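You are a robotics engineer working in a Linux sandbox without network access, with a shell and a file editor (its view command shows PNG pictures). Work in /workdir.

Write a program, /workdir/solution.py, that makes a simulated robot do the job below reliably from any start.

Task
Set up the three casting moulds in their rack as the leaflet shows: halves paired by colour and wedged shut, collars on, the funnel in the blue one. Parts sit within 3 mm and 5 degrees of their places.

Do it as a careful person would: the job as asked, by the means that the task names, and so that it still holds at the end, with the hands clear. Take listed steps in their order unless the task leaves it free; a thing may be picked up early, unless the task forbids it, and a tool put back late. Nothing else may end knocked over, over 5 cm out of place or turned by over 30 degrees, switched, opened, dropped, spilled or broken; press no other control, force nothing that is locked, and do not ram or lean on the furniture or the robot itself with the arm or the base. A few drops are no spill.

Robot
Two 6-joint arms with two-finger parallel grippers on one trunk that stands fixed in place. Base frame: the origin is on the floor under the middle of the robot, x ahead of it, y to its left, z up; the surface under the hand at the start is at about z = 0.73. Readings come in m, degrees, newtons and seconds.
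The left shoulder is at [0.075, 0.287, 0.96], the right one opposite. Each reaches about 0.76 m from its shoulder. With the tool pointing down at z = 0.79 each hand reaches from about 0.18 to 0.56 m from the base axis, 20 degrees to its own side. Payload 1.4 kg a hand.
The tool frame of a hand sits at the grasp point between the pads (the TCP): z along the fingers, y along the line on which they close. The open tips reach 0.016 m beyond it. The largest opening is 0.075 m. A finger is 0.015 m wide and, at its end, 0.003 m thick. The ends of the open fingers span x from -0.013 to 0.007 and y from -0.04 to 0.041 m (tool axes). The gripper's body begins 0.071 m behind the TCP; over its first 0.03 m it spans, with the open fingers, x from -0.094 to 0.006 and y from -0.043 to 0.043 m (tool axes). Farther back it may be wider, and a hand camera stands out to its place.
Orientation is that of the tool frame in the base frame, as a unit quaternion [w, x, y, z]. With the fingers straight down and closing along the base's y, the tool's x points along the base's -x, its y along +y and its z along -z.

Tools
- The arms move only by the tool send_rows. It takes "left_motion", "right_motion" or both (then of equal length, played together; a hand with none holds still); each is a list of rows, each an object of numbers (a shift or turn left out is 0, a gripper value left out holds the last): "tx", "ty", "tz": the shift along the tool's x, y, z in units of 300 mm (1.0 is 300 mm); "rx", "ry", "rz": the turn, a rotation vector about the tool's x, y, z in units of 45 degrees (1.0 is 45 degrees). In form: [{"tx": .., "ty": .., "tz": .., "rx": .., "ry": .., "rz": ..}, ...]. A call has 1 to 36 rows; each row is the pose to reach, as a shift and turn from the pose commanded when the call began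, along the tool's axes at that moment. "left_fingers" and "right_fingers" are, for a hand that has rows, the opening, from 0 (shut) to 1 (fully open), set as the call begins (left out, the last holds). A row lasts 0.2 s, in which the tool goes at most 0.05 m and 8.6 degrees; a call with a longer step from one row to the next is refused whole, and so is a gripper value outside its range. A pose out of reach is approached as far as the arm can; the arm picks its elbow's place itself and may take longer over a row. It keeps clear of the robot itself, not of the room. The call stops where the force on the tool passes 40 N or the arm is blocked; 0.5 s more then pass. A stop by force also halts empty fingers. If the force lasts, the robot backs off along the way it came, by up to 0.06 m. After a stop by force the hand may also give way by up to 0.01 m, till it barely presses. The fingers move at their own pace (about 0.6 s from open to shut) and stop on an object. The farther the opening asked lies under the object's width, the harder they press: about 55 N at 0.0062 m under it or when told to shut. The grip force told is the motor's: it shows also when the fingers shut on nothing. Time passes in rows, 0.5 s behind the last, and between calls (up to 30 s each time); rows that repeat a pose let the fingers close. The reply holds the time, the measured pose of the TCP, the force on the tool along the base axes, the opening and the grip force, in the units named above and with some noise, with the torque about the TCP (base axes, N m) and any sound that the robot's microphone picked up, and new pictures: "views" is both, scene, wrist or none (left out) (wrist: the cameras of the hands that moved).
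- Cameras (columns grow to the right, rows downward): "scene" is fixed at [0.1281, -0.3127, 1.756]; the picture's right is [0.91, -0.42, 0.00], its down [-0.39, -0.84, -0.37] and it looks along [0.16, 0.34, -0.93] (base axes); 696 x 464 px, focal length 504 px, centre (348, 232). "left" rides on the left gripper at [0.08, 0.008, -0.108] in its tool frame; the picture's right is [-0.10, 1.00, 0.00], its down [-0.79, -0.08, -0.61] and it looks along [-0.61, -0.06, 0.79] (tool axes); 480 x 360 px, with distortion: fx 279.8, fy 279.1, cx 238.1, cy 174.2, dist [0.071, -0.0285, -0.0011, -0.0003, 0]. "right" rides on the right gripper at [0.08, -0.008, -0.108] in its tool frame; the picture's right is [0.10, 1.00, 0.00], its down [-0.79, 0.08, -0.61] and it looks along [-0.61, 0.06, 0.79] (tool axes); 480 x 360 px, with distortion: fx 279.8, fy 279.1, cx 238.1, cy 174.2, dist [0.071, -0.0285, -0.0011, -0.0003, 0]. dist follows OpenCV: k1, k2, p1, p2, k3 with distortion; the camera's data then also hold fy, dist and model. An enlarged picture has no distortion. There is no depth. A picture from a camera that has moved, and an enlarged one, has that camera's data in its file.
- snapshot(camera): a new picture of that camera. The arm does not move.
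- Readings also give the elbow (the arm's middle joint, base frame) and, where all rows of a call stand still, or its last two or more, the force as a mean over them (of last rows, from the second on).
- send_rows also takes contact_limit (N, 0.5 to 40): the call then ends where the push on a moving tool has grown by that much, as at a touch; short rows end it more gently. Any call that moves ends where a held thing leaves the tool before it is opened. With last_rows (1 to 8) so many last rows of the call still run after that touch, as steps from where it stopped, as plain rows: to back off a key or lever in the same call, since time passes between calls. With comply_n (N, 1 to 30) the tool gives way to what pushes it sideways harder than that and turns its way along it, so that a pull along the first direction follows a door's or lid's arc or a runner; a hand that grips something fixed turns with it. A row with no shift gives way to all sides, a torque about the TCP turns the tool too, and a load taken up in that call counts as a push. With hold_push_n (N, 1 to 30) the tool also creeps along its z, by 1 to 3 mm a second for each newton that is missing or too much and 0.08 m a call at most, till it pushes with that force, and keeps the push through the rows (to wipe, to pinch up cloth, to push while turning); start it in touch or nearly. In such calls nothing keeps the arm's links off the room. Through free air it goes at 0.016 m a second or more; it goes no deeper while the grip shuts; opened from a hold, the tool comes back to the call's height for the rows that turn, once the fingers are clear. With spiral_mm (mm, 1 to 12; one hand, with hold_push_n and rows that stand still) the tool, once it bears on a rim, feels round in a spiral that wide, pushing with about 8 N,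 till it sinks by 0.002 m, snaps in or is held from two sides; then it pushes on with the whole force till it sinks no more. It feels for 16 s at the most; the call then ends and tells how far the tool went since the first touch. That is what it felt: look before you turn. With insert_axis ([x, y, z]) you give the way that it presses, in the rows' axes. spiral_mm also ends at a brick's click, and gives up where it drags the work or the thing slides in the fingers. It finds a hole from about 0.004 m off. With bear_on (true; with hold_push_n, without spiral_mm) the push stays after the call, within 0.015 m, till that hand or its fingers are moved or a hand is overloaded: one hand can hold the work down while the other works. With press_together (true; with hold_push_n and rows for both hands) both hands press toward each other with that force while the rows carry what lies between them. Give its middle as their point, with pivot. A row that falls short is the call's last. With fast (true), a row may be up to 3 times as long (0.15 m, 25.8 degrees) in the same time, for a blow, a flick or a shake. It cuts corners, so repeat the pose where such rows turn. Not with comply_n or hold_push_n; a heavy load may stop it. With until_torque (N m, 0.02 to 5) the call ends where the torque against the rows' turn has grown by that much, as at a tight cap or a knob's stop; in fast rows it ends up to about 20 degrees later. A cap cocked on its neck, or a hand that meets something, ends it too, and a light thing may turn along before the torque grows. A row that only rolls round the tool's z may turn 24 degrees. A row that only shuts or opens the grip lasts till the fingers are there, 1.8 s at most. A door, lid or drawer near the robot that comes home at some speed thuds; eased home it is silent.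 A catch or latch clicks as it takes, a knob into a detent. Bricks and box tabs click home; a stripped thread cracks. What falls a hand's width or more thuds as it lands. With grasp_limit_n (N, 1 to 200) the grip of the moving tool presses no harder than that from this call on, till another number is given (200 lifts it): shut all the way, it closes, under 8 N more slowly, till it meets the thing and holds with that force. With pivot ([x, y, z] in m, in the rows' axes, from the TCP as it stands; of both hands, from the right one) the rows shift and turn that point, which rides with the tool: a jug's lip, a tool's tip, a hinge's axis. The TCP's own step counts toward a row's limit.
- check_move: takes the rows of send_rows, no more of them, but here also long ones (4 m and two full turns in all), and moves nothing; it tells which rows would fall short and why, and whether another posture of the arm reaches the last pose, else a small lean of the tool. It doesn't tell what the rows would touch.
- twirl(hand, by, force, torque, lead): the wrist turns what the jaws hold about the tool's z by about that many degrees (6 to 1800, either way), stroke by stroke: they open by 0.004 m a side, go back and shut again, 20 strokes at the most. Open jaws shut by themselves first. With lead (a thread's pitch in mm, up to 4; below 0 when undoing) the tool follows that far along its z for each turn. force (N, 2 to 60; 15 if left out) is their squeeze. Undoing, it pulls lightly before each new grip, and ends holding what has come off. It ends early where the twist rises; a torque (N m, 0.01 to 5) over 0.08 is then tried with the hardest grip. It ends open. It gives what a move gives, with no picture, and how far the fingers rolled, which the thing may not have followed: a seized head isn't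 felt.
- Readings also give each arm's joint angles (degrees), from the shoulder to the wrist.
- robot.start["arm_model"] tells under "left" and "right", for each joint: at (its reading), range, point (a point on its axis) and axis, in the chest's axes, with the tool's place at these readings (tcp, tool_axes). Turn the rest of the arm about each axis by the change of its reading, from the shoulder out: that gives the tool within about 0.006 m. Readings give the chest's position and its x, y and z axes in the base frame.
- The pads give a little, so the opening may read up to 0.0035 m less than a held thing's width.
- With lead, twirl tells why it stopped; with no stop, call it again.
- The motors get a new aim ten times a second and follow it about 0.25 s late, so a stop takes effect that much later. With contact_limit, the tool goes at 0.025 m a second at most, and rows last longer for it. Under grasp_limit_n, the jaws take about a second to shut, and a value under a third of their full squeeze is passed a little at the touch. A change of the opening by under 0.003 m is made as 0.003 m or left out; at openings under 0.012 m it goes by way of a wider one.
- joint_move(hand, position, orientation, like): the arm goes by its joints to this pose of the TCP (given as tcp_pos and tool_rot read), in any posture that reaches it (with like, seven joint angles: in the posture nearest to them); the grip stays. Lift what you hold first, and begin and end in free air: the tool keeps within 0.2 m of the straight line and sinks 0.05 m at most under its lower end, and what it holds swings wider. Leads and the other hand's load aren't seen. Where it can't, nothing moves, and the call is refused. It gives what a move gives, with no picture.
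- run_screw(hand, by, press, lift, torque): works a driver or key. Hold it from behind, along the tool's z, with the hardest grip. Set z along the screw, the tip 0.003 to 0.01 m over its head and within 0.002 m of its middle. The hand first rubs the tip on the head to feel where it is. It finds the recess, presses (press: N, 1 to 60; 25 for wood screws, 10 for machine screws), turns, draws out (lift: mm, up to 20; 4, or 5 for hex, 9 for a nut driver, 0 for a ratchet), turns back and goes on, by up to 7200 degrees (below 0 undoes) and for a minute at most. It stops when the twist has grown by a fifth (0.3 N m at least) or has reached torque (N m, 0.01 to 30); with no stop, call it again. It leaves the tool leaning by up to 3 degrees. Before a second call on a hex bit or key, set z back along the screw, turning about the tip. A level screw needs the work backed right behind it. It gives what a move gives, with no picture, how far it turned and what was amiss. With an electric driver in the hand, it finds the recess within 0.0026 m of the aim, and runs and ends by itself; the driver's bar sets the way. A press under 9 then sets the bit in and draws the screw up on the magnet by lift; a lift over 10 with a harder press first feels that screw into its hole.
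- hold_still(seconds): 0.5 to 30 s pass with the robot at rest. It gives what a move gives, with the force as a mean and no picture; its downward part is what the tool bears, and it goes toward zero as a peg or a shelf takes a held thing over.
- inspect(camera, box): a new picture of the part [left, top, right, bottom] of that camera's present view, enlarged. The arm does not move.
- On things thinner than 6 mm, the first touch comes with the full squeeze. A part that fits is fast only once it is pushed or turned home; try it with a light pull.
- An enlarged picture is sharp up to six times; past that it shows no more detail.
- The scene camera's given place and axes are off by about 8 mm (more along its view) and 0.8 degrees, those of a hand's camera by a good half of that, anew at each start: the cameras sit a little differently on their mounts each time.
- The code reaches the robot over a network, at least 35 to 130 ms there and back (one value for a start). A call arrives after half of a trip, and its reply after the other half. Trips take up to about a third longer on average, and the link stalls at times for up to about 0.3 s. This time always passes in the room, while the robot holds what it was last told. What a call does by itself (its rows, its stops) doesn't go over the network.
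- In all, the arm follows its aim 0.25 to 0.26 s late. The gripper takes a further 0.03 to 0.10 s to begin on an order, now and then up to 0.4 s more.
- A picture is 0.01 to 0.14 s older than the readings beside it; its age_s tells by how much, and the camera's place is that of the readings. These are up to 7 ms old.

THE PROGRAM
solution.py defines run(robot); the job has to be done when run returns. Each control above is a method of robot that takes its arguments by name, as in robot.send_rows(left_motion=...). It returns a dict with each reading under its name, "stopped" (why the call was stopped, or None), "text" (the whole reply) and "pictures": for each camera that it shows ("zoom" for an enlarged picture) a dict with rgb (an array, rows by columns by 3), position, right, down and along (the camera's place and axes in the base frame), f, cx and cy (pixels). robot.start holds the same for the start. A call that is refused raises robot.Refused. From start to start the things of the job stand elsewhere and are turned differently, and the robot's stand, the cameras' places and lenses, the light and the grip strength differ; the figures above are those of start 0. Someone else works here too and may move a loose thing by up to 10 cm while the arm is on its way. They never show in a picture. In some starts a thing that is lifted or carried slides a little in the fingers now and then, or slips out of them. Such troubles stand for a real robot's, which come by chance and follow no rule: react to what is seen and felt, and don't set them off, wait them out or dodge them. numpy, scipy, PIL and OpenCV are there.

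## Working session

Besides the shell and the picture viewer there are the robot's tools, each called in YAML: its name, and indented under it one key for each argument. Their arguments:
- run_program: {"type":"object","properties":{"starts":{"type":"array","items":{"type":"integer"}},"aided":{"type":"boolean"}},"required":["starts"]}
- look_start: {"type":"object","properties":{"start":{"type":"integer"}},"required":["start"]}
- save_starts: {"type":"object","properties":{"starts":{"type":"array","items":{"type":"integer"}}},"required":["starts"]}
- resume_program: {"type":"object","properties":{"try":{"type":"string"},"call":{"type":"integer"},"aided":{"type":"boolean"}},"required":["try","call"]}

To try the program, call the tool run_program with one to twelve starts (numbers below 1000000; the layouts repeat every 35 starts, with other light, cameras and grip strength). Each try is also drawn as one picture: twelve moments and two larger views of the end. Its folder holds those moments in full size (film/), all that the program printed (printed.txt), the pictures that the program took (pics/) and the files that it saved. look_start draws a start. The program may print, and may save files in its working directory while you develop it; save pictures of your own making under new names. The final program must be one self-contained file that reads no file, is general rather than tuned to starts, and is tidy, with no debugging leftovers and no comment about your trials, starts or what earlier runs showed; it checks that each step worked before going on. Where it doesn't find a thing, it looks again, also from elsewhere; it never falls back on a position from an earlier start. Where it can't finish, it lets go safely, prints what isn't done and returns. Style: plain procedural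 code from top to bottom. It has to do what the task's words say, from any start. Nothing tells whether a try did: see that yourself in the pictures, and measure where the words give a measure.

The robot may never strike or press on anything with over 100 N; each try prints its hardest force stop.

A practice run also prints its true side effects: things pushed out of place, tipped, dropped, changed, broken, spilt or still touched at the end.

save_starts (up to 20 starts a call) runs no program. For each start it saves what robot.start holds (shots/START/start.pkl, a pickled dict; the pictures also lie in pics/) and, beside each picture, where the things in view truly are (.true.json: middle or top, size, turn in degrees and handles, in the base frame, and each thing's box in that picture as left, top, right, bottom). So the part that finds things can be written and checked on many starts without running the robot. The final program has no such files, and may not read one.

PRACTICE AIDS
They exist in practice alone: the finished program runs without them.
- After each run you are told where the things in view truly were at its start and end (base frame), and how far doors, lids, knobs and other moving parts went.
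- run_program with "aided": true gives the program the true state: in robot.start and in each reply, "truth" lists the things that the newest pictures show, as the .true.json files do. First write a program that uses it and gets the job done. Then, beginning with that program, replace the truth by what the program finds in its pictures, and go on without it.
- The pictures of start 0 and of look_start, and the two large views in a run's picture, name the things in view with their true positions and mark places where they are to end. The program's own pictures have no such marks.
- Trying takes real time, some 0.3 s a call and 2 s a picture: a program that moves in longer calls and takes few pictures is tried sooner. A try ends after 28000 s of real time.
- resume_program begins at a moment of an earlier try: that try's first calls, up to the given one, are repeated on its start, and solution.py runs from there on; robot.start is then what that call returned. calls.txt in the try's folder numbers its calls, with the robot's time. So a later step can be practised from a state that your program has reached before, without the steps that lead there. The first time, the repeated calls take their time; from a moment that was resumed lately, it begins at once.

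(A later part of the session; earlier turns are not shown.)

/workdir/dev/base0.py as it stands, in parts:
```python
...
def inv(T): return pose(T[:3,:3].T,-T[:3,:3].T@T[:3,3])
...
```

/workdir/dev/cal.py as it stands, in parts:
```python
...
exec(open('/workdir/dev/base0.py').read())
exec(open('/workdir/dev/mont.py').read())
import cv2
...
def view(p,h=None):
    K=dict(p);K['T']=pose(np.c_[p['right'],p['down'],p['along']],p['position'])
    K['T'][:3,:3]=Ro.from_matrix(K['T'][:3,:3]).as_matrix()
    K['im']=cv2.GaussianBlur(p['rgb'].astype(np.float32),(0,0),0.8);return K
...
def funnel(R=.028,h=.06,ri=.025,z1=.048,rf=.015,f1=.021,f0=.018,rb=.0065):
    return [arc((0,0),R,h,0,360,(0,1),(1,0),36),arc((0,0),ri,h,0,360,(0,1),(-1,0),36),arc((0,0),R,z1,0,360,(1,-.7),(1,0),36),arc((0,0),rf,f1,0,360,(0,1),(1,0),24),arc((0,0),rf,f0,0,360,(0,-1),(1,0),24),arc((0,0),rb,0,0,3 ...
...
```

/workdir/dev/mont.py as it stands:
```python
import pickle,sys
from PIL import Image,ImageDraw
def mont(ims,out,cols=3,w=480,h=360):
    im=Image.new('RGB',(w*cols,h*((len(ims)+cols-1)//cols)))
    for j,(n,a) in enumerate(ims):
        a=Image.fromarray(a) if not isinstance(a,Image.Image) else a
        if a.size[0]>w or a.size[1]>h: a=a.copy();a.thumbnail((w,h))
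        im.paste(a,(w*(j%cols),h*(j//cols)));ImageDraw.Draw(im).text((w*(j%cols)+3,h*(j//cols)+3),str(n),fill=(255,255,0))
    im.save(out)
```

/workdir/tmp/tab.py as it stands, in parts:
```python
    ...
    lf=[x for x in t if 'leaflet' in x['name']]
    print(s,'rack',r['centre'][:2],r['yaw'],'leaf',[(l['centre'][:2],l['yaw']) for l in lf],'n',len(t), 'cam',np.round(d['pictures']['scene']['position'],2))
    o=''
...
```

View /workdir/tmp/a.png

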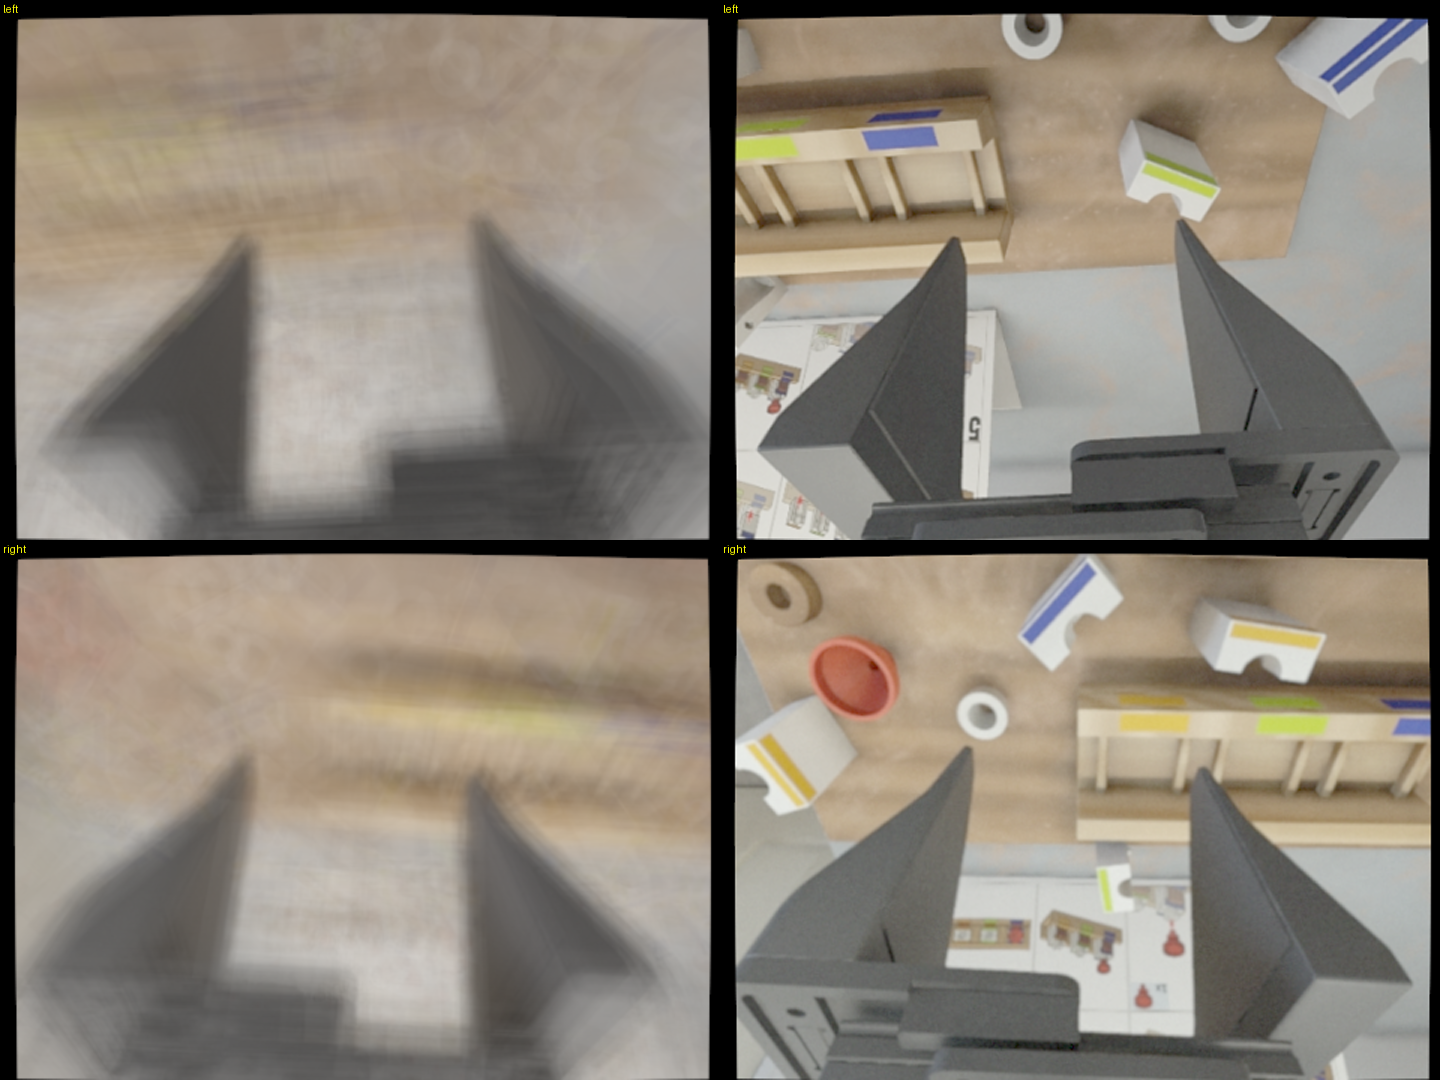

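```bash
mkdir -p /workdir/src && cd /workdir/src && cat > p1_frames.py <<'E'
"""Set up the three casting moulds in their rack, in the order of the leaflet.

Lengths are in metres and angles in degrees.  A pose is a 4 x 4 matrix in the base frame.
The bench frame lies on the board under the middle of the rack, x towards its back wall.
"""
import heapq
from types import SimpleNamespace

import cv2
import numpy as np
from scipy.spatial import ConvexHull
from scipy.spatial.transform import Rotation

S = SimpleNamespace()


# ---------------------------------------------------------------- frames

def turn(axis, degrees):
    angle = np.radians(np.asarray(degrees, float))
    i, j = {"x": (1, 2), "y": (2, 0), "z": (0, 1)}[axis]
    pose = np.broadcast_to(np.eye(4), angle.shape + (4, 4)).copy()
    pose[..., i, i] = pose[..., j, j] = np.cos(angle)
    pose[..., j, i], pose[..., i, j] = np.sin(angle), -np.sin(angle)
    return pose


def shift(x=0.0, y=0.0, z=0.0):
    offset = np.stack(np.broadcast_arrays(x, y, z), -1)
    pose = np.broadcast_to(np.eye(4), offset.shape[:-1] + (4, 4)).copy()
    pose[..., :3, 3] = offset
    return pose


def inverse(pose):
    result = pose.copy()
    result[..., :3, :3] = np.swapaxes(pose[..., :3, :3], -1, -2)
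    result[..., :3, 3:] = -result[..., :3, :3] @ pose[..., :3, 3:]
    return result


def transform(pose, points):
    return np.asarray(points) @ np.swapaxes(pose[..., :3, :3], -1, -2) + pose[..., None, :3, 3]


def place_of(pose, point):
    return pose[..., :3, :3] @ np.asarray(point, float) + pose[..., :3, 3]


def from_vector(vector):
    """The pose for a rotation vector in radians followed by a shift."""
    pose = shift(*vector[3:])
    pose[:3, :3] = Rotation.from_rotvec(vector[:3]).as_matrix()
    return pose


def to_vector(pose):
    return np.concatenate([Rotation.from_matrix(pose[..., :3, :3]).as_rotvec(), pose[..., :3, 3]], -1)


def length(vectors):
    return np.sqrt((vectors * vectors).sum(-1))


def unit(vectors):
    return vectors / (length(vectors)[..., None] + 1e-12)


def heading(pose):
    return np.degrees(np.arctan2(pose[1, 0] - pose[0, 1], pose[0, 0] + pose[1, 1]))


def ramp(value, zero, one):
    return np.clip((value - zero) / (one - zero), 0, 1)


# ---------------------------------------------------------------- arms

SIDE = {"left": 1, "right": -1}
OTHER = {"left": "right", "right": "left"}
JOINT_LOW = np.array([-148.0, -88, 2, -88, 2, -118])
JOINT_HIGH = np.array([173.0, 118, 175, 88, 178, 118])
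PARKED = np.array([-55.0, -25, 105, 75, 90, 0])
OVERVIEW = np.array([25.0, -15, 105, 80, 90, 25])
DOWN = turn("y", 180)
OPEN = 0.075


def link_poses(hand, q):
    """Poses of the upper arm, the forearm, the wrist link and the tool at joint angles q."""
    side, q = SIDE[hand], np.moveaxis(np.asarray(q, float), -1, 0)
    upper = shift(0.06, 0.3 * side, 0.96) @ turn("z", -side * q[0]) @ shift(0.02) @ turn("y", q[1])
    fore = upper @ shift(z=0.264) @ turn("y", q[2] - 90)
    wrist = fore @ shift(0.245, 0, 0.06) @ turn("y", q[3])
    flange = wrist @ shift(0.074) @ turn("z", side * (q[4] - 90)) @ turn("x", -side * q[5])
    return upper, fore, wrist, flange @ shift(0.1663, 0, -0.044) @ turn("y", 90)


def tool_at(hand, q):
    return link_poses(hand, q)[3]


def joints_for(hand, tool):
    """Joint angles that give a tool pose; they hold NaN where it is out of reach."""
    side = SIDE[hand]
    wrist = place_of(tool, (-0.044, 0, -0.1663)) - (0.06, 0.3 * side, 0.96)
    swing = np.arctan2(wrist[..., 1], wrist[..., 0])
    local = turn("z", -np.degrees(swing)) @ tool
    yaw = np.arcsin(np.clip(local[..., 1, 2], -1, 1))
    pitch = np.arctan2(-local[..., 2, 2], local[..., 0, 2]) % (2 * np.pi)
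    pitch = np.where(pitch > 1.5 * np.pi, pitch - 2 * np.pi, pitch)
    rest = turn("z", -np.degrees(yaw)) @ turn("y", -np.degrees(pitch)) @ local
    roll = np.arctan2(rest[..., 2, 1], rest[..., 1, 1])
    out = np.hypot(wrist[..., 0], wrist[..., 1]) - 0.02 - 0.074 * np.cos(pitch)
    up = wrist[..., 2] + 0.074 * np.sin(pitch)
    upper, fore = 0.264, np.hypot(0.245, 0.06)
    cosine = (out ** 2 + up ** 2 - upper ** 2 - fore ** 2) / (2 * upper * fore)
    bend = np.arccos(np.where(abs(cosine) < 0.995, cosine, np.nan))
    shoulder = np.arctan2(out, up) - np.arctan2(fore * np.sin(bend), upper + fore * np.cos(bend))
    elbow = bend + np.arctan2(0.06, 0.245)
    angles = [-side * swing, shoulder, elbow, pitch - shoulder - elbow + np.pi / 2, side * yaw + np.pi / 2, -side * roll]
    return np.degrees(np.stack(angles, -1))


def joint_room(q):
    """Degrees left to the nearest joint stop; negative where there is no such posture."""
    return np.nan_to_num(np.minimum(q - JOINT_LOW, JOINT_HIGH - q).min(-1), nan=-99.0)


def camera_mount(hand):
    side = SIDE[hand]
    return shift(0.08, 0.008 * side, -0.1085) @ turn("z", 90 + 5.57 * side) @ turn("x", -37.7)
E
cat > p2_shapes.py <<'E'


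# ---------------------------------------------------------------- shapes
# A shape has points on its edges, to be matched with pictures, and convex solids, which hide
# things and must not be hit.  An edge point is a row: place, direction, the normals of the
# faces on its left and right, their colours, and whether it shows in outline only.

PLAIN, WHITE, STRIPE, BLUE, GREEN, YELLOW, BROWN, RED, WOOD, DARK = range(10)
COLOUR_NAMES = {BLUE: "blue", GREEN: "green", YELLOW: "yellow"}
SLOTS = {BLUE: 0.1, GREEN: 0.0, YELLOW: -0.1}
BOARD = (-0.209, 0.121, -0.42, 0.42)
TABLE_Z, FLOOR_Z, RIB_Z, MOULD_Z = -0.012, 0.020, 0.032, 0.105
BACK_X, JOINT_X, FRONT_X, HOLDER_X = 0.0345, 0.0065, -0.0215, -0.1593


def edge(start, end, left, right, colours, step, outline=False):
    start, end = np.asarray(start, float), np.asarray(end, float)
    count = max(1, int(length(end - start) / step))
    points = start + np.outer((np.arange(count) + 1) / (count + 1), end - start)
    return np.c_[points, np.tile(np.r_[unit(end - start), left, right, colours, outline], (count, 1))]


def moved_edges(pose, edges):
    vectors = edges[:, :12].reshape(-1, 4, 3) @ pose[:3, :3].T
    vectors[:, 0] += pose[:3, 3]
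    return np.c_[vectors.reshape(-1, 12), edges[:, 12:]]


def profile_sides(profile):
    """Start, end, outward normal and previous normal of each side of an anticlockwise x-z profile."""
    corners = np.array([(x, 0.0, z) for x, z in profile])
    ends = np.roll(corners, -1, 0)
    normals = unit(np.cross((0, 1, 0), ends - corners))
    return zip(corners, ends, normals, np.roll(normals, 1, 0))


def prism_edges(profile, near, far, colour, step):
    y, both, edges = np.array([0.0, 1, 0]), (colour, colour), []
    for start, end, normal, previous in profile_sides(profile):
        edges += [edge(start + near * y, start + far * y, normal, previous, both, step),
                  edge(start + near * y, end + near * y, -y, normal, both, step),
                  edge(end + far * y, start + far * y, y, normal, both, step)]
    return np.vstack(edges)


def lathe_edges(profile, colour):
    rings, lines = [], []
    for start, end, normal, previous in profile_sides(profile):
        if normal @ previous < 0.9:
            rings.append(np.r_[start, 0, 1, 0, normal, previous, colour, colour, 0])
        if normal[0] > 0.3:
            left, right = turn("z", (-5, 5))[:, :3, :3] @ normal
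            lines.append(edge(start, end, left, right, (colour, colour), 0.003, True))
    return np.vstack([moved_edges(pose, np.vstack(rings + lines)) for pose in turn("z", np.arange(0, 360, 10))])


def patch_edges(pose, half_x, half_y, colours, step=0.004):
    corners = [(-half_x, -half_y, 0), (half_x, -half_y, 0), (half_x, half_y, 0), (-half_x, half_y, 0)]
    sides = [edge(corners[i - 1], corners[i], (0, 0, 1), (0, 0, 1), colours, step) for i in range(4)]
    return moved_edges(pose, np.vstack(sides))


def solid(corners):
    corners = np.array(corners, float)
    middle = (corners.min(0) + corners.max(0)) / 2
    planes = np.unique(ConvexHull(corners).equations.round(7) + 0.0, axis=0)
    return SimpleNamespace(corners=corners, planes=planes, middle=middle, radius=length(corners - middle).max())


def moved_solid(pose, body):
    return SimpleNamespace(corners=transform(pose, body.corners), planes=body.planes @ inverse(pose),
                           middle=place_of(pose, body.middle), radius=body.radius)


def rectangle(x0, x1, z0, z1):
    return [(x0, z0), (x1, z0), (x1, z1), (x0, z1)]


def prism(profile, near, far):
    return solid([(x, y, z) for x, z in profile for y in (near, far)])


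def lathe(profile):
    return solid([(r * np.cos(a), r * np.sin(a), z) for r, z in profile for a in np.arange(12) * np.pi / 6])


def shape(edges, solids, rests=(), axial=False):
    """rests are the turns in which it can lie on a level surface; axial shapes are round about z."""
    corners = np.vstack([body.corners for body in solids])
    middle = (corners.min(0) + corners.max(0)) / 2
    rests = [rest @ shift(*-middle) for rest in rests]
    rests = [shift(z=-transform(rest, corners)[:, 2].min()) @ rest for rest in rests]
    return SimpleNamespace(edges=np.vstack(edges), solids=solids, corners=corners, middle=middle, rests=rests, axial=axial)


def half_shape():
    """A mould half stands on its origin with its cavity towards x."""
    profile = rectangle(-0.014, 0.014, 0, 0.085)
    block = prism_edges(profile, -0.029, 0.029, WHITE, 0.004)
    block = block[length(block[:, :3] - (0.014, 0, 0.085)) > 0.0145]
    rim = np.array([[0.013, 0, 0.085, 0, 1, 0, -1, 0, 0.1, 0, 0, 1, WHITE, WHITE, 0]])
    notch = [moved_edges(shift(0.014) @ turn("z", angle), rim) for angle in range(105, 256, 15)]
    top = patch_edges(shift(-0.009, 0, 0.085), 0.004, 0.027, (STRIPE, PLAIN))
    back = patch_edges(shift(-0.014, 0, 0.076) @ turn("y", -90), 0.007, 0.027, (STRIPE, PLAIN))
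    rests = [*turn("y", (0, 90, -90, 180)), *turn("x", (90, -90))]
    return shape([block, top, back] + notch, [prism(profile, -0.029, 0.029)], rests)


def wedge_shape():
    """A wedge stands on its thin end, its flat face through the origin and towards x."""
    profile = [(-0.007, 0), (0, 0), (0, 0.07), (-0.018, 0.07)]
    rests = [*turn("y", (0, -81, 90, -55, 55)), *turn("x", (90, -90))]
    return shape([prism_edges(profile, -0.02, 0.02, BROWN, 0.003)], [prism(profile, -0.02, 0.02)], rests)


def collar_shape():
    profile = [(0.0075, 0), (0.0118, 0), (0.0118, 0.008), (0.0195, 0.008), (0.0195, 0.026), (0.012, 0.026)]
    edges = lathe_edges(profile, WHITE)
    edges = edges[np.hypot(edges[:, 0], edges[:, 1]) > 0.01]
    return shape([edges], [lathe(profile[1:3]), lathe(profile[3:5])], turn("y", (0, 90, 180)), True)


def funnel_shape():
    profile = [(0.004, 0), (0.0067, 0), (0.0067, 0.02), (0.016, 0.02), (0.016, 0.023), (0.0075, 0.023),
               (0.028, 0.048), (0.028, 0.06), (0.025, 0.06), (0.025, 0.049), (0.004, 0.024)]
    edges = lathe_edges(profile, RED)
    inner = (edges[:, 2] > 0.0235) & (edges[:, 2] < 0.055) & (edges[:, 14] == 0) & (np.hypot(edges[:, 0], edges[:, 1]) < 0.027)
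    solids = [lathe(profile[1:3]), lathe(profile[3:5]), lathe(profile[5:8])]
    return shape([edges[~inner]], solids, turn("y", (0, 66, 180)), True)


def bench_shape():
    """The rack on its board, with the rails that hold the wedges and the ring that holds the funnel."""
    front = [(-0.056, FLOOR_Z), (-0.0295, FLOOR_Z), (-0.0355, 0.062), (-0.056, 0.062)]
    trough = [(-0.056, 0), (0.056, 0), (0.056, 0.07), (BACK_X, 0.07), (BACK_X, FLOOR_Z)] + front[1:]
    board = rectangle(*BOARD[:2], TABLE_Z, 0)
    edges = [prism_edges(trough, -0.155, 0.155, WOOD, 0.008), prism_edges(board, *BOARD[2:], WOOD, 0.02)]
    solids = [prism(part, -0.155, 0.155) for part in
              (rectangle(-0.056, 0.056, 0, FLOOR_Z), rectangle(BACK_X, 0.056, FLOOR_Z, 0.07), front)]
    for colour, y in SLOTS.items():
        edges += [patch_edges(shift(-0.047, y, 0.062), 0.007, 0.025, (colour, PLAIN)),
                  patch_edges(shift(-0.056, y, 0.0415) @ turn("y", -90), 0.0105, 0.025, (colour, PLAIN))]
        for near in (y + 0.0305, y - 0.0375):
            ribs = prism_edges(rectangle(-0.025, 0.034, FLOOR_Z, RIB_Z), near, near + 0.007, PLAIN, 0.007)
            edges.append(ribs[(ribs[:, 2] > RIB_Z - 1e-4) & (abs(ribs[:, 3]) > 0.9)])
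    for x in (-0.171, -0.153):
        rail = rectangle(x, x + 0.0054, 0, 0.024)
        edges.append(prism_edges(rail, -0.11, 0.11, PLAIN, 0.02))
        solids.append(prism(rail, -0.11, 0.11))
    ring = moved_solid(shift(-0.119, -0.365), lathe([(0.02, 0), (0.02, 0.021)]))
    return shape(edges, solids + [ring, prism(board, *BOARD[2:])])


def leaflet_shape():
    """The leaflet leans back from its lower edge, which lies on the origin."""
    sheet = patch_edges(turn("y", -60) @ shift(0.15), 0.15, 0.21, (WHITE, PLAIN), 0.012)
    return shape([sheet], [prism([(-0.002, 0), (0.19, 0), (0.155, 0.265), (0.15, 0.265)], -0.21, 0.21)])


SHAPES = {"half": half_shape(), "wedge": wedge_shape(), "collar": collar_shape(), "funnel": funnel_shape(),
          "bench": bench_shape(), "leaflet": leaflet_shape()}
TRUNK = [prism(rectangle(-0.09, 0.15, 0.87, 0.893), -0.42, 0.42), prism(rectangle(-0.09, -0.02, 0.893, 1.9), -0.04, 0.04)]

# Sections of a finger: z in the tool frame, the x of its two edges, and its thickness.
FINGER = np.array([(0.016, -0.005, 0.007, 0.003), (0.004, -0.013, 0.007, 0.005), (-0.010, -0.024, 0.008, 0.008),
                   (-0.033, -0.047, 0.010, 0.016), (-0.047, -0.068, 0.011, 0.021), (-0.060, -0.095, 0.012, 0.026)])
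E
```

```text
(no output)
```

```bash
cd /workdir/src && cat > p3_vision.py <<'E'


# ---------------------------------------------------------------- pictures

def colour_maps(rgb):
    """How well each pixel fits each colour, from 0 to 1."""
    red, green, blue = np.moveaxis(np.log(rgb + 8), -1, 0)
    a, b, value = red - green, blue - green, rgb.max(-1)
    maps = np.zeros((10,) + value.shape, np.float32)
    strong = ramp(-b - a, 0.4, 0.7)
    maps[BLUE] = ramp(b, 0.25, 0.45)
    maps[GREEN] = strong * ramp(a, 0.12, 0.02)
    maps[YELLOW] = strong - maps[GREEN]
    maps[STRIPE] = maps[BLUE] + strong
    reddish = ramp(a + 0.8 * b, 0.08, 0.2)
    maps[RED] = reddish * ramp(a, 0.7, 0.9)
    maps[BROWN] = reddish * ramp(a, 1.15, 0.95)
    neutral = ramp(np.hypot(a - 0.03, b + 0.04), 0.3, 0.14)
    maps[WHITE] = neutral * ramp(value, 30, 70)
    maps[DARK] = neutral * ramp(value, 100, 50)
    maps[WOOD] = ramp(a - b, 0.15, 0.35) * (1 - strong) * (1 - reddish)
    return maps


def make_view(picture, camera, blockers=()):
    smooth = cv2.GaussianBlur(picture["rgb"].astype(np.float32), (0, 0), 0.7)
    return SimpleNamespace(camera=camera, blockers=list(blockers), smooth=smooth, colours=colour_maps(smooth),
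                           focal=np.array([picture["f"], picture.get("fy", picture["f"])]),
                           centre=np.array([picture["cx"], picture["cy"]]) - 0.5,
                           dist=np.array(picture.get("dist", np.zeros(5)), float),
                           size=np.array(smooth.shape[1::-1]), features=None)


def project(view, points):
    local = (points - view.camera[..., None, :3, 3]) @ view.camera[..., :3, :3]
    depth = np.maximum(local[..., 2], 1e-3)
    x, y = local[..., 0] / depth, local[..., 1] / depth
    k1, k2, p1, p2, _ = view.dist
    r = np.minimum(x * x + y * y, 1.3)
    gain = 1 + k1 * r + k2 * r * r
    bent = [x * gain + 2 * p1 * x * y + p2 * (r + 2 * x * x), y * gain + p1 * (r + 2 * y * y) + 2 * p2 * x * y]
    return np.stack(bent, -1) * view.focal + view.centre, depth


def in_frame(view, pixels, border=4):
    return ((pixels > border) & (pixels < view.size - 1 - border)).all(-1)


def point_on_level(view, pixel, z):
    """Where the ray through a pixel comes down to the height z."""
    flat = (np.asarray(pixel, float) - view.centre) / view.focal
    flat = cv2.undistortPoints(flat.reshape(1, 1, 2), np.eye(3), view.dist).ravel()
    ray = view.camera[:3, :3] @ np.r_[flat, 1]
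    return view.camera[:3, 3] + ray * (z - view.camera[2, 3]) / min(ray[2], -0.05)


def hidden(solids, points, eye):
    if not solids:
        return np.zeros(len(points), bool)
    planes = np.vstack([body.planes for body in solids])
    firsts = np.cumsum([0] + [len(body.planes) for body in solids[:-1]])
    outside = points @ planes[:, :3].T + planes[:, 3] + 0.0004
    rate = (eye - points) @ planes[:, :3].T + 1e-12
    enter = np.maximum.reduceat(np.where(rate < 0, -outside / rate, 0), firsts, 1)
    leave = np.minimum.reduceat(np.where(rate > 0, -outside / rate, 1), firsts, 1)
    return (np.maximum(enter, 0) < np.minimum(leave, 1)).any(1)


def in_the_way(view, solids, form, pose):
    """Those solids that lie near the line of sight to a shape."""
    eye, middle = view.camera[:3, 3], place_of(pose, form.middle)
    size, sight = length(form.corners - form.middle).max(), middle - eye
    near = []
    for body in solids:
        part = np.clip((body.middle - eye) @ sight / (sight @ sight), 0, 1)
        if length(eye + part * sight - body.middle) < body.radius + size:
            near.append(body)
    return near


def edges_in_view(view, form, pose, blockers):
    """The edge points of a shape that show: places, pixels, left normals and the colours on both sides."""
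    eye = place_of(inverse(pose), view.camera[:3, 3])
    edges = form.edges
    sight = unit(eye - edges[:, :3])
    left, right = (edges[:, 6:9] * sight).sum(1), (edges[:, 9:12] * sight).sum(1)
    clear = (np.maximum(left, right) > 0.12) & (np.minimum(abs(left), abs(right)) > 0.06)
    shows = np.where(edges[:, 14] > 0, left * right < 0, clear)
    edges, faces = edges[shows], np.c_[left, right][shows] > 0
    points = transform(pose, edges[:, :3])
    pixels = project(view, points)[0]
    keep = in_frame(view, pixels)
    if len(form.solids) > 1:
        keep[keep] = ~hidden(form.solids, edges[keep, :3], eye)
    keep[keep] = ~hidden(blockers, points[keep], view.camera[:3, 3])
    edges, faces, points, pixels = edges[keep], faces[keep], points[keep], pixels[keep]
    along = unit(project(view, points + edges[:, 3:6] @ pose[:3, :3].T * 1e-4)[0] - pixels)
    colours = edges[:, 12:14].astype(int)
    own = faces & (colours != PLAIN)
    signs = np.where(own, 1.0, -0.5) * (np.where(own, colours, colours[:, ::-1]) != PLAIN)
    return SimpleNamespace(points=points, pixels=pixels, normals=along[:, ::-1] * (1, -1), share=len(points) / max(1, shows.sum()),
                           colours=np.where(own, colours, colours[:, ::-1]), signs=signs)


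def colour_at(view, colours, pixels):
    spots = np.clip(np.rint(pixels).astype(int), 0, view.size - 1)
    return view.colours[colours, spots[..., 1], spots[..., 0]]


def match_edges(view, seen, reach):
    """For each edge point, the offset along its normal to the likeliest edge, and that edge's strength."""
    offsets = np.arange(-reach - 2, reach + 3)
    lines = seen.pixels[:, None] + offsets[:, None] * seen.normals[:, None]
    along = seen.normals[:, None, ::-1] * (1, -1)
    profile = sum(cv2.remap(view.smooth, (lines + step * along).astype(np.float32), None, cv2.INTER_LINEAR,
                            borderMode=cv2.BORDER_REPLICATE) for step in (-1.5, 0, 1.5)) / 3
    slope = length(profile[:, 2:] - profile[:, :-2]) / 2
    before, peak, after = slope[:, :-2], slope[:, 1:-1], slope[:, 2:]
    strength = ramp(peak / (profile[:, 2:-2].mean(-1) + 40), 0.012, 0.07) * ((peak >= before) & (peak > after))
    fitting = (colour_at(view, seen.colours[:, :1], lines[:, 4:]) * seen.signs[:, :1]
               + colour_at(view, seen.colours[:, 1:], lines[:, :-4]) * seen.signs[:, 1:])
    merit = np.sqrt(strength) * (1.1 + fitting) * np.exp(-0.7 * (offsets[2:-2] / reach) ** 2)
    best = np.arange(len(merit)), merit.argmax(1)
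    fine = 0.5 * (before[best] - after[best]) / np.minimum(before[best] - 2 * peak[best] + after[best], -1e-6)
    return offsets[2:-2][best[1]] + np.clip(fine, -1, 1), strength[best]


def belief(angles, shifts, frame=np.eye(4)):
    """Information matrix for a pose that is known to within these degrees and metres along a frame's axes."""
    axes = np.kron(np.eye(2), frame[:3, :3])
    return axes @ np.diag(1 / np.r_[np.radians(angles), shifts] ** 2) @ axes.T


def fit_shape(view, form, pose, prior, blockers=(), reaches=(8, 5, 3, 2, 2), expected=None):
    """Moves a shape until its edges lie on those of the picture; prior ties it to the expected pose."""
    expected = pose if expected is None else expected
    blockers = in_the_way(view, view.blockers + list(blockers), form, pose)
    for reach in reaches:
        seen = edges_in_view(view, form, pose, blockers)
        if len(seen.points) < 12:
            return SimpleNamespace(pose=expected, score=0.0, support=0.0, tint=0.0, share=0.0, count=0)
        offsets, strength = match_edges(view, seen, reach)
        middle = place_of(pose, form.middle)
        local = transform(inverse(view.camera), seen.points)
        scaled = seen.normals * view.focal / local[:, 2:]
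        slope = np.c_[scaled, -(scaled * local[:, :2]).sum(1) / local[:, 2]] @ view.camera[:3, :3].T
        jacobian = np.c_[np.cross(seen.points - middle, slope), slope]
        drift = np.r_[to_vector(pose @ inverse(expected))[:3], middle - place_of(expected, form.middle)]
        step, noise = np.zeros(6), max(1.0, reach / 2)
        for spread in (1.0, 0.5, 0.3, 0.3, 0.3):
            weight = np.sqrt(strength) / (1 + ((offsets - jacobian @ step) / (spread * reach)) ** 2) ** 2 / noise ** 2
            information = (jacobian.T * weight) @ jacobian
            step = np.linalg.solve(information + prior, (jacobian.T * weight) @ offsets - prior @ drift)
        pose = shift(*middle) @ from_vector(step) @ shift(*-middle) @ pose
    support = np.mean(np.sqrt(strength) * np.exp(-((offsets - jacobian @ step) / 0.9) ** 2))
    sides = seen.pixels[:, None] + seen.normals[:, None] * np.array([[2.0], [-2.0]])
    own = seen.signs > 0
    tints = [colour_at(view, colour, sides[own & (seen.colours == colour)]).mean() for colour in np.unique(seen.colours[own])
             if (own & (seen.colours == colour)).sum() > 5]
    tint = np.mean(tints) if tints else 0.0
    return SimpleNamespace(pose=pose, score=support * min(1.0, 0.25 + tint), support=support, tint=tint, share=seen.share,
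                           count=len(seen.points), information=information, seen=seen)


def feature_maps(view):
    """The colour maps followed by maps of edges in eight directions, all widened for a coarse search."""
    if view.features is None:
        light = view.smooth.mean(-1) + 40
        dx, dy = (cv2.Sobel(view.smooth, -1, i, 1 - i, scale=0.125) for i in (1, 0))
        xx, xy, yy = (dx * dx).sum(-1), (dx * dy).sum(-1), (dy * dy).sum(-1)
        strength = ramp(np.sqrt(xx + yy) / light, 0.02, 0.09)
        direction = np.arctan2(2 * xy, xx - yy)
        edges = [cv2.dilate((strength * ramp(np.cos(direction - k * np.pi / 4), 0.3, 0.85)).astype(np.float32), np.ones((2, 2)), anchor=(0, 0))
                 for k in range(8)]
        view.features = np.stack([cv2.copyMakeBorder(cv2.GaussianBlur(layer, (0, 0), 1.2), *[64] * 4, cv2.BORDER_CONSTANT)
                                  for layer in list(view.colours) + edges])
    return view.features


def slide_shape(view, form, poses, reach, blockers=(), stride=3):
    """Slides each pose over the picture by up to reach pixels; gives merits and poses, the best first."""
    features = feature_maps(view)
    _, rows, columns = features.shape
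    steps = np.arange(-(min(reach, 57) // stride), min(reach, 57) // stride + 1) * stride
    slides = np.stack(np.meshgrid(steps, steps), -1).reshape(-1, 2).astype(int)
    blockers, found = in_the_way(view, view.blockers + list(blockers), form, poses[0]), []
    for pose in poses:
        seen = edges_in_view(view, form, pose, blockers)
        if len(seen.points) < 15 or seen.share < 0.2:
            continue
        some = np.linspace(0, len(seen.points) - 1, min(len(seen.points), len(form.edges) // 6 + 20)).astype(int)
        pixels, normals = seen.pixels[some], seen.normals[some]
        direction = np.rint(np.arctan2(normals[:, 1], normals[:, 0]) * 8 / np.pi).astype(int) % 8
        layers = np.r_[10 + direction, seen.colours[some].T.ravel()]
        signs = seen.signs[some].T.ravel()
        weights = np.r_[np.ones(len(some)), 0.5 * signs] / (len(some) + 0.5 * signs[signs > 0].sum() + 6)
        spots = np.rint(np.r_[pixels, pixels + 2.5 * normals, pixels - 2.5 * normals]).astype(int) + 64
        index = (layers * rows + spots[:, 1]) * columns + spots[:, 0]
        merits = weights @ features.ravel()[index[:, None] + slides @ (1, columns)]
        depth = project(view, seen.points)[1].mean()
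        move = view.camera[:3, :2] @ (slides[merits.argmax()] / view.focal * depth)
        found.append((merits.max(), shift(*move) @ pose))
    return sorted(found, key=lambda item: -item[0])


def blobs(mask, smallest):
    """Middle and area of each patch of a mask, the largest first."""
    count, _, stats, middles = cv2.connectedComponentsWithStats(mask.astype(np.uint8))
    return sorted([(middles[i], stats[i, 4]) for i in range(1, count) if stats[i, 4] >= smallest], key=lambda item: -item[1])


def outline_mask(view, solids, grow):
    mask = np.zeros(view.size[::-1], np.uint8)
    for body in solids:
        pixels, depth = project(view, body.corners)
        if (depth > 0.01).sum() > 2:
            cv2.fillConvexPoly(mask, cv2.convexHull(np.clip(pixels[depth > 0.01], -3000, 3000).astype(np.int32)), 1)
    return cv2.dilate(mask, np.ones((2 * grow + 1, 2 * grow + 1))) > 0
E
cd /workdir && cat > dev/lib.py <<'E'
import pickle,json,sys,time,glob,os
from PIL import Image,ImageDraw
for _f in sorted(glob.glob('/workdir/src/p*.py')): exec(compile(open(_f).read(),_f,'exec'))
exec(open('/workdir/dev/mont.py').read())
np.set_printoptions(precision=4,suppress=True,linewidth=200)
def start(s): return pickle.load(open(f'/workdir/shots/{s}/start.pkl','rb'))
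def truth_of(s):
    t={}
    for c in ('scene','left','right'):
        for x in json.load(open(f'/workdir/shots/{s%35}/pics/000_{c}.true.json'))['things']: t[(x['name'],tuple(x['centre']))]=x
    return list(t.values())
def pic_pose(p):
    T=shift(*p['position']);T[:3,:3]=Rotation.from_matrix(np.c_[p['right'],p['down'],p['along']]).as_matrix();return T
def overlay(view,items,sc=2,crop=None):
    im=cv2.resize((255*(np.clip(view.smooth,0,255)/255)**.75).astype(np.uint8),None,fx=sc,fy=sc,interpolation=cv2.INTER_CUBIC)
    for k,(form,pose) in enumerate(items):
        for u in edges_in_view(view,form,pose,view.blockers).pixels:
            cv2.circle(im,(int((u[0]+.5)*sc*8-4),int((u[1]+.5)*sc*8-4)),8,[(255,0,255),(0,255,255),(255,0,0)][k%3],-1,cv2.LINE_AA,3)
    if crop: im=im[crop[1]*sc:crop[3]*sc,crop[0]*sc:crop[2]*sc]
    return im
E
cat > tmp/h2.py <<'E'
exec(open('dev/lib.py').read())
from scipy.optimize import least_squares
Z=np.array([.016,.012,.004,-.010,-.022,-.033,-.047,-.060])
def model(p,g=.0375,n=6):
    xb=p[:8];th=p[8:16];xs=np.interp(-Z,[-.016,.06],[.007,.012]);E=[]
    for s in (1,-1):
        A=[np.array([x,s*g,z]) for x,z in zip(xb,Z)];B=[np.array([x,s*(g+t),z]) for x,t,z in zip(xs,th,Z)]
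        line=A[::-1]+B
        if s<0: line=line[::-1]
        for k,(a,b) in enumerate(zip(line,line[1:])):
            m=2 if k in (6,7,8) else n
            E.append(edge(a,b,(.6,0,-.8),(.6,0,-.8),(DARK,PLAIN),length(b-a)/(m+.5)))
    E=np.vstack(E)
    return SimpleNamespace(edges=E,solids=[],corners=E[:,:3],middle=np.zeros(3))
p=np.r_[np.interp(-Z,-FINGER[:,0],FINGER[:,1]),np.interp(-Z,-FINGER[:,0],FINGER[:,3])]
V=[];P=[]
for s in range(35):
    d=start(s)
    for h in SIDE:
        v=make_view(d['pictures'][h],camera_mount(h));V.append(v)
        r=slide_shape(v,model(p),[np.eye(4)],24);P.append(r[0][1]);v.features=None
prior=belief([.5]*3,[.004]*3)
for it,reach in enumerate((10,8,6,4,3,3,2,2)):
    f=model(p);J=[];R=[];sc=[]
    dP=[(model(p+np.eye(16)[k]*1e-5).edges[:,:3]-f.edges[:,:3]) for k in range(16)]
    for i,v in enumerate(V):
        r=fit_shape(v,f,P[i],prior,reaches=(reach+2,reach,reach),expected=np.eye(4));P[i]=r.pose;sc.append(r.support)
    m=np.mean([to_vector(x) for x in P],0);
    P=[from_vector(-m)@x for x in P] if it<6 else P
    for i,v in enumerate(V):
        seen=edges_in_view(v,f,P[i],[]);off,st=match_edges(v,seen,reach+2)
        idx=[np.argmin(length(transform(P[i],f.edges[:,:3])-x)) for x in seen.points]
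        J.append(np.array([((project(v,transform(P[i],(f.edges[:,:3]+d)[idx]))[0]-seen.pixels)*seen.normals).sum(1)/1e-5 for d in dP]).T*st[:,None]);R.append(off*st)
    J=np.vstack(J);R=np.concatenate(R);x=least_squares(lambda x:np.r_[J@x-R,x*300],np.zeros(16),loss='soft_l1',x_scale=1e-3).x;p=p+x
    print(np.percentile(sc,[5,50]).round(2),'mean',np.degrees(m[:3]).round(2),(m[3:]*1000).round(2),(p*1000).round(1))
X=np.array([to_vector(x) for x in P]);print('sd',np.degrees(X[:,:3].std(0)),X[:,3:].std(0)*1000,'L',X[::2].mean(0),'R',X[1::2].mean(0))
mont([(i,overlay(V[i],[(model(p),P[i])],crop=(0,110,480,330))) for i in (6,7,int(np.argmin(sc)))],'tmp/a.png',1,960,440)
E
python tmp/h2.py
```

```text
[0.12 0.28] mean [-0.02  0.01  0.01] [-3.27  0.17 -3.05] [ -4.   -5.7 -14.9 -26.1 -33.5 -39.8 -60.3 -51.1   4.2  -2.5   2.9   6.8  12.   14.6  16.7  26.1]
[0.19 0.28] mean [-0.01 -0.    0.01] [-0.85  0.19 -2.07] [ -0.   -6.5 -14.2 -25.2 -33.  -38.1 -58.9 -50.7   7.9  -2.6  -0.4   6.5  11.   13.   16.1  21.7]
[0.29 0.39] mean [-0.01  0.    0.  ] [-0.18  0.21 -1.23] [  5.8  -6.6 -14.1 -24.5 -32.6 -37.8 -56.8 -51.3  12.3  -1.7  -1.6   5.6   9.5  11.8  16.3  20.1]
[0.37 0.49] mean [ 0.01 -0.18  0.  ] [-0.1   0.21 -0.92] [  4.9  -6.1 -14.2 -24.1 -32.1 -37.6 -55.  -51.8  18.6  -1.2  -2.    5.    8.   11.5  16.3  20. ]
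[0.44 0.63] mean [ 0.02 -0.31  0.  ] [-0.19  0.21 -0.7 ] [  4.8  -6.1 -14.  -23.8 -31.9 -37.5 -53.4 -52.5  22.3  -0.9  -2.1   4.8   7.4  11.4  16.2  20.1]
[0.48 0.66] mean [ 0.02 -0.16  0.01] [-0.07  0.22 -0.39] [  4.9  -6.2 -14.1 -23.8 -31.7 -37.7 -51.1 -53.6  22.2  -0.8  -2.2   4.7   7.3  11.4  16.2  20.1]
[0.54 0.68] mean [ 0.02 -0.16  0.01] [-0.03  0.23 -0.45] [  4.8  -6.6 -14.2 -23.9 -31.7 -38.2 -49.4 -55.1  21.9  -0.8  -2.3   4.7   7.4  11.4  16.2  20.1]
[0.64 0.69] mean [ 0.01 -0.2   0.01] [ 0.    0.24 -0.65] [  4.6  -6.9 -14.3 -24.  -31.8 -38.5 -49.  -55.9  22.6  -0.8  -2.3   4.8   7.4  11.4  16.3  20. ]
sd [0.3628 0.1701 0.1739] [3.6257 2.7678 4.0131] L [ 0.0047 -0.004  -0.0011  0.0001  0.0006 -0.001 ] R [-0.0043 -0.0029  0.0016 -0.     -0.0001 -0.0003]
```

View /workdir/tmp/a.png

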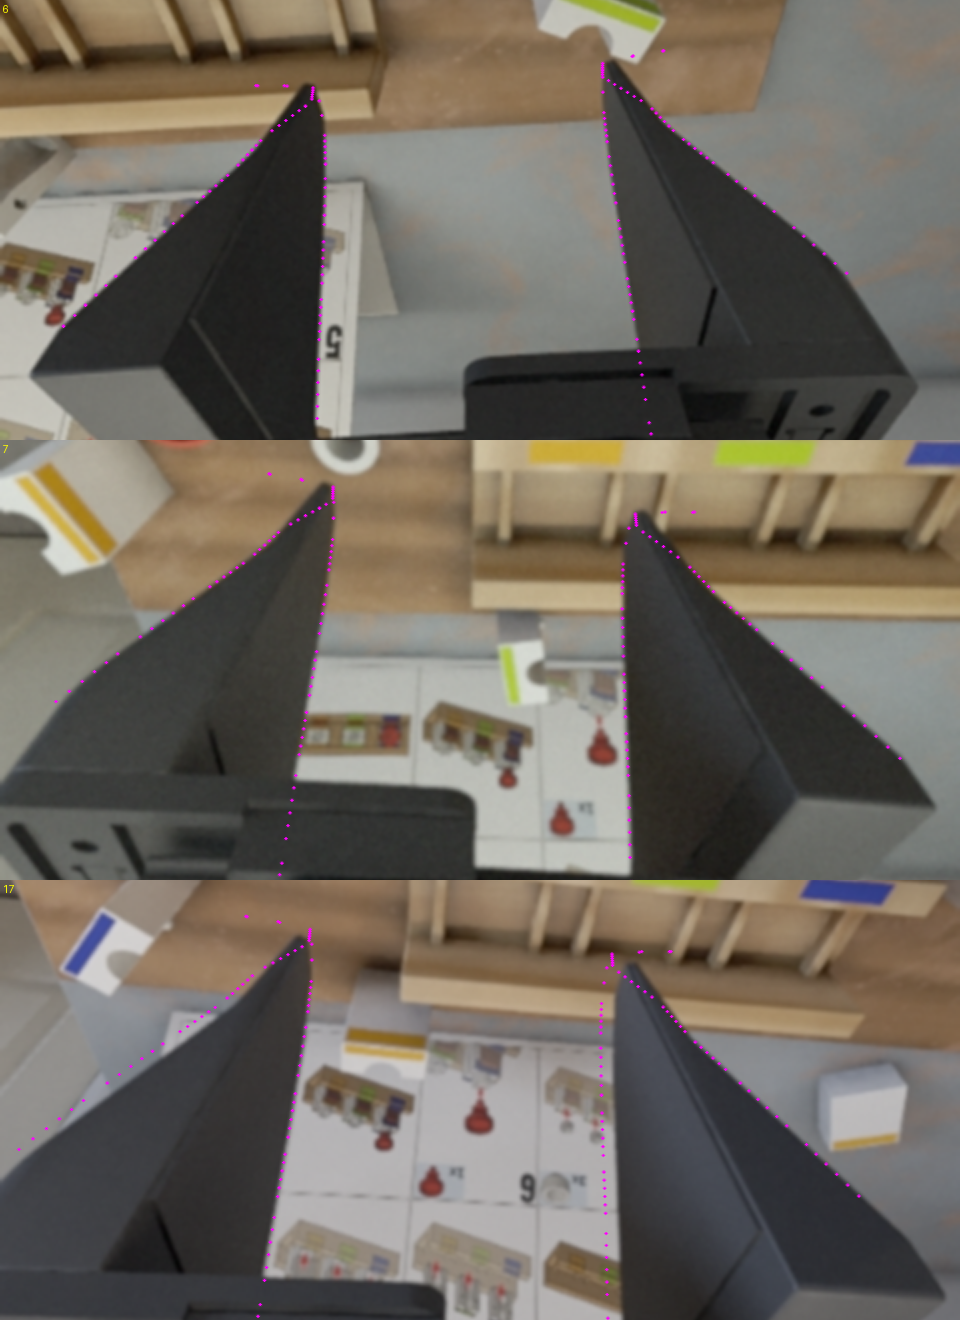

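```bash
cd /workdir && cat > tmp/h2.py <<'E'
exec(open('dev/lib.py').read())
from scipy.optimize import least_squares
def model(p,g=.0375):
    Z=np.array([p[14],p[14]-.005,.0,-.010,-.022,-.033,-.042])
    xb=p[:7];th=p[7:14];xs=np.interp(-Z,[-.016,.06],[.006,.012]);E=[]
    for s in (1,-1):
        A=[np.array([x,s*g,z]) for x,z in zip(xb,Z)];B=[np.array([x,s*(g+t),z]) for x,t,z in zip(xs,th,Z)]
        line=A[5::-1]+B
        if s<0: line=line[::-1]
        for k,(a,b) in enumerate(zip(line,line[1:])):
            m=3 if max(a[2],b[2])>.001 else 4
            E.append(edge(a,b,(.6,0,-.8),(.6,0,-.8),(DARK,PLAIN),length(b-a)/(m+.5)))
    E=np.vstack(E)
    return SimpleNamespace(edges=E,solids=[],corners=E[:,:3],middle=np.zeros(3))
p=np.array([2,-6,-15,-24,-32,-38,-49,2.5,2.5,3,5,8,11.5,15,14])/1000;p0=p.copy()
V=[];P=[]
for s in range(35):
    d=start(s)
    for h in SIDE:
        v=make_view(d['pictures'][h],camera_mount(h));V.append(v)
        r=slide_shape(v,model(p),shift(*np.outer(camera_mount(h)[:3,2],np.arange(-.012,.013,.003))),27);P.append(r[0][1]);v.features=None
prior=belief([.4]*3,[.005]*3)
for it,reach in enumerate((6,5,4,3,3,2,2,2,2,2,2,2)):
    f=model(p);J=[];R=[];sc=[]
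    dP=[(model(p+np.eye(15)[k]*1e-5).edges[:,:3]-f.edges[:,:3]) for k in range(15)]
    for i,v in enumerate(V):
        r=fit_shape(v,f,P[i],prior,reaches=(reach+4,reach+2,reach,reach),expected=np.eye(4));P[i]=r.pose;sc.append(r.support)
    m=np.mean([to_vector(x) for x in P],0)
    for i,v in enumerate(V):
        seen=edges_in_view(v,f,P[i],[]);off,st=match_edges(v,seen,reach+1)
        idx=[np.argmin(length(transform(P[i],f.edges[:,:3])-x)) for x in seen.points]
        col=lambda Q:((project(v,Q)[0]-seen.pixels)*seen.normals).sum(1)/1e-5
        A=np.array([col(transform(P[i],(f.edges[:,:3]+d)[idx])) for d in dP]).T
        B=np.array([col(transform(from_vector(e*1e-5),seen.points)) for e in np.eye(6)]).T
        w=st/(1+(off/1.)**2);J.append((A*w[:,None],B*w[:,None],off*w,to_vector(P[i])))
    H=np.eye(15)/.002**2;g=-(p-p0)/.002**2
    for A,B,r,x in J:
        K=np.linalg.inv(B.T@B+prior);H+=A.T@A-A.T@B@K@B.T@A;g+=A.T@r-A.T@B@K@(B.T@r-prior@x)
    p=p+np.linalg.solve(H,g)
    print(np.percentile(sc,[5,50]).round(2),'mean',np.degrees(m[:3]).round(2),(m[3:]*1000).round(2),(p*1000).round(1))
X=np.array([to_vector(x) for x in P]);print('sd',np.degrees(X[:,:3].std(0)),X[:,3:].std(0)*1000,'L',X[::2].mean(0),'R',X[1::2].mean(0))
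mont([(i,overlay(V[i],[(model(p),P[i])],sc=3,crop=(110,115,370,220))) for i in (6,7,17,int(np.argmin(sc)))],'tmp/a.png',2,780,315)
E
python tmp/h2.py
```

```text
[0.35 0.49] mean [ 0.01  0.04 -0.  ] [-0.17  0.16  0.65] [  1.9  -7.5 -16.  -23.2 -30.9 -37.8 -49.    2.5   2.7   3.7   5.    7.6  11.5  14.4  14.6]
[0.47 0.71] mean [0.   0.06 0.  ] [-0.    0.2   0.54] [  1.9  -7.6 -15.9 -22.7 -30.3 -37.3 -49.    2.4   2.9   4.2   5.    7.5  11.5  14.3  14.7]
[0.56 0.84] mean [0.   0.04 0.  ] [-0.1   0.22  0.7 ] [  1.9  -7.6 -15.7 -22.5 -30.1 -37.2 -49.    2.3   3.    4.2   5.1   7.4  11.4  14.2  14.7]
[0.58 0.89] mean [0.01 0.02 0.01] [-0.15  0.22  0.83] [  1.9  -7.6 -15.6 -22.4 -30.  -37.1 -49.    2.2   3.    4.2   5.    7.3  11.3  14.1  14.5]
[0.59 0.9 ] mean [0.   0.01 0.01] [-0.15  0.22  1.01] [  1.8  -7.7 -15.5 -22.3 -29.8 -36.9 -49.    2.1   3.    4.2   5.    7.2  11.2  14.1  14.2]
[0.6  0.91] mean [0.01 0.01 0.01] [-0.15  0.23  1.19] [  1.6  -7.7 -15.3 -22.2 -29.7 -36.8 -49.    2.    3.    4.1   5.    7.1  11.1  13.9  14. ]
[0.6  0.92] mean [0.01 0.   0.01] [-0.12  0.23  1.41] [  1.4  -7.7 -15.2 -22.1 -29.6 -36.7 -49.    2.    2.9   4.1   4.9   7.   11.   13.8  13.7]
[0.59 0.92] mean [0.01 0.   0.01] [-0.1   0.23  1.64] [  1.2  -7.8 -15.  -22.  -29.5 -36.6 -49.    1.9   2.9   4.    4.9   6.9  10.9  13.7  13.4]
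[0.59 0.92] mean [0.01 0.   0.01] [-0.09  0.23  1.86] [  1.   -7.8 -14.9 -21.9 -29.3 -36.5 -49.    1.8   2.9   3.9   4.8   6.7  10.7  13.6  13.2]
[0.59 0.92] mean [ 0.01 -0.    0.01] [-0.06  0.23  2.07] [  0.6  -7.8 -14.8 -21.8 -29.3 -36.4 -49.    1.7   2.9   3.9   4.8   6.6  10.6  13.4  13. ]
[0.6  0.92] mean [ 0.01 -0.    0.01] [-0.03  0.23  2.24] [  0.3  -7.9 -14.7 -21.8 -29.2 -36.3 -49.    1.6   2.9   3.8   4.7   6.6  10.5  13.4  12.8]
[0.58 0.92] mean [ 0.01 -0.    0.01] [-0.    0.22  2.39] [ -0.1  -7.9 -14.7 -21.7 -29.2 -36.3 -49.    1.5   2.8   3.7   4.7   6.5  10.5  13.3  12.7]
sd [0.2993 0.1786 0.1316] [3.793  2.7183 4.4815] L [ 0.0041 -0.0005 -0.0011  0.      0.0006  0.0021] R [-0.0037  0.0004  0.0014 -0.     -0.0001  0.0027]
```

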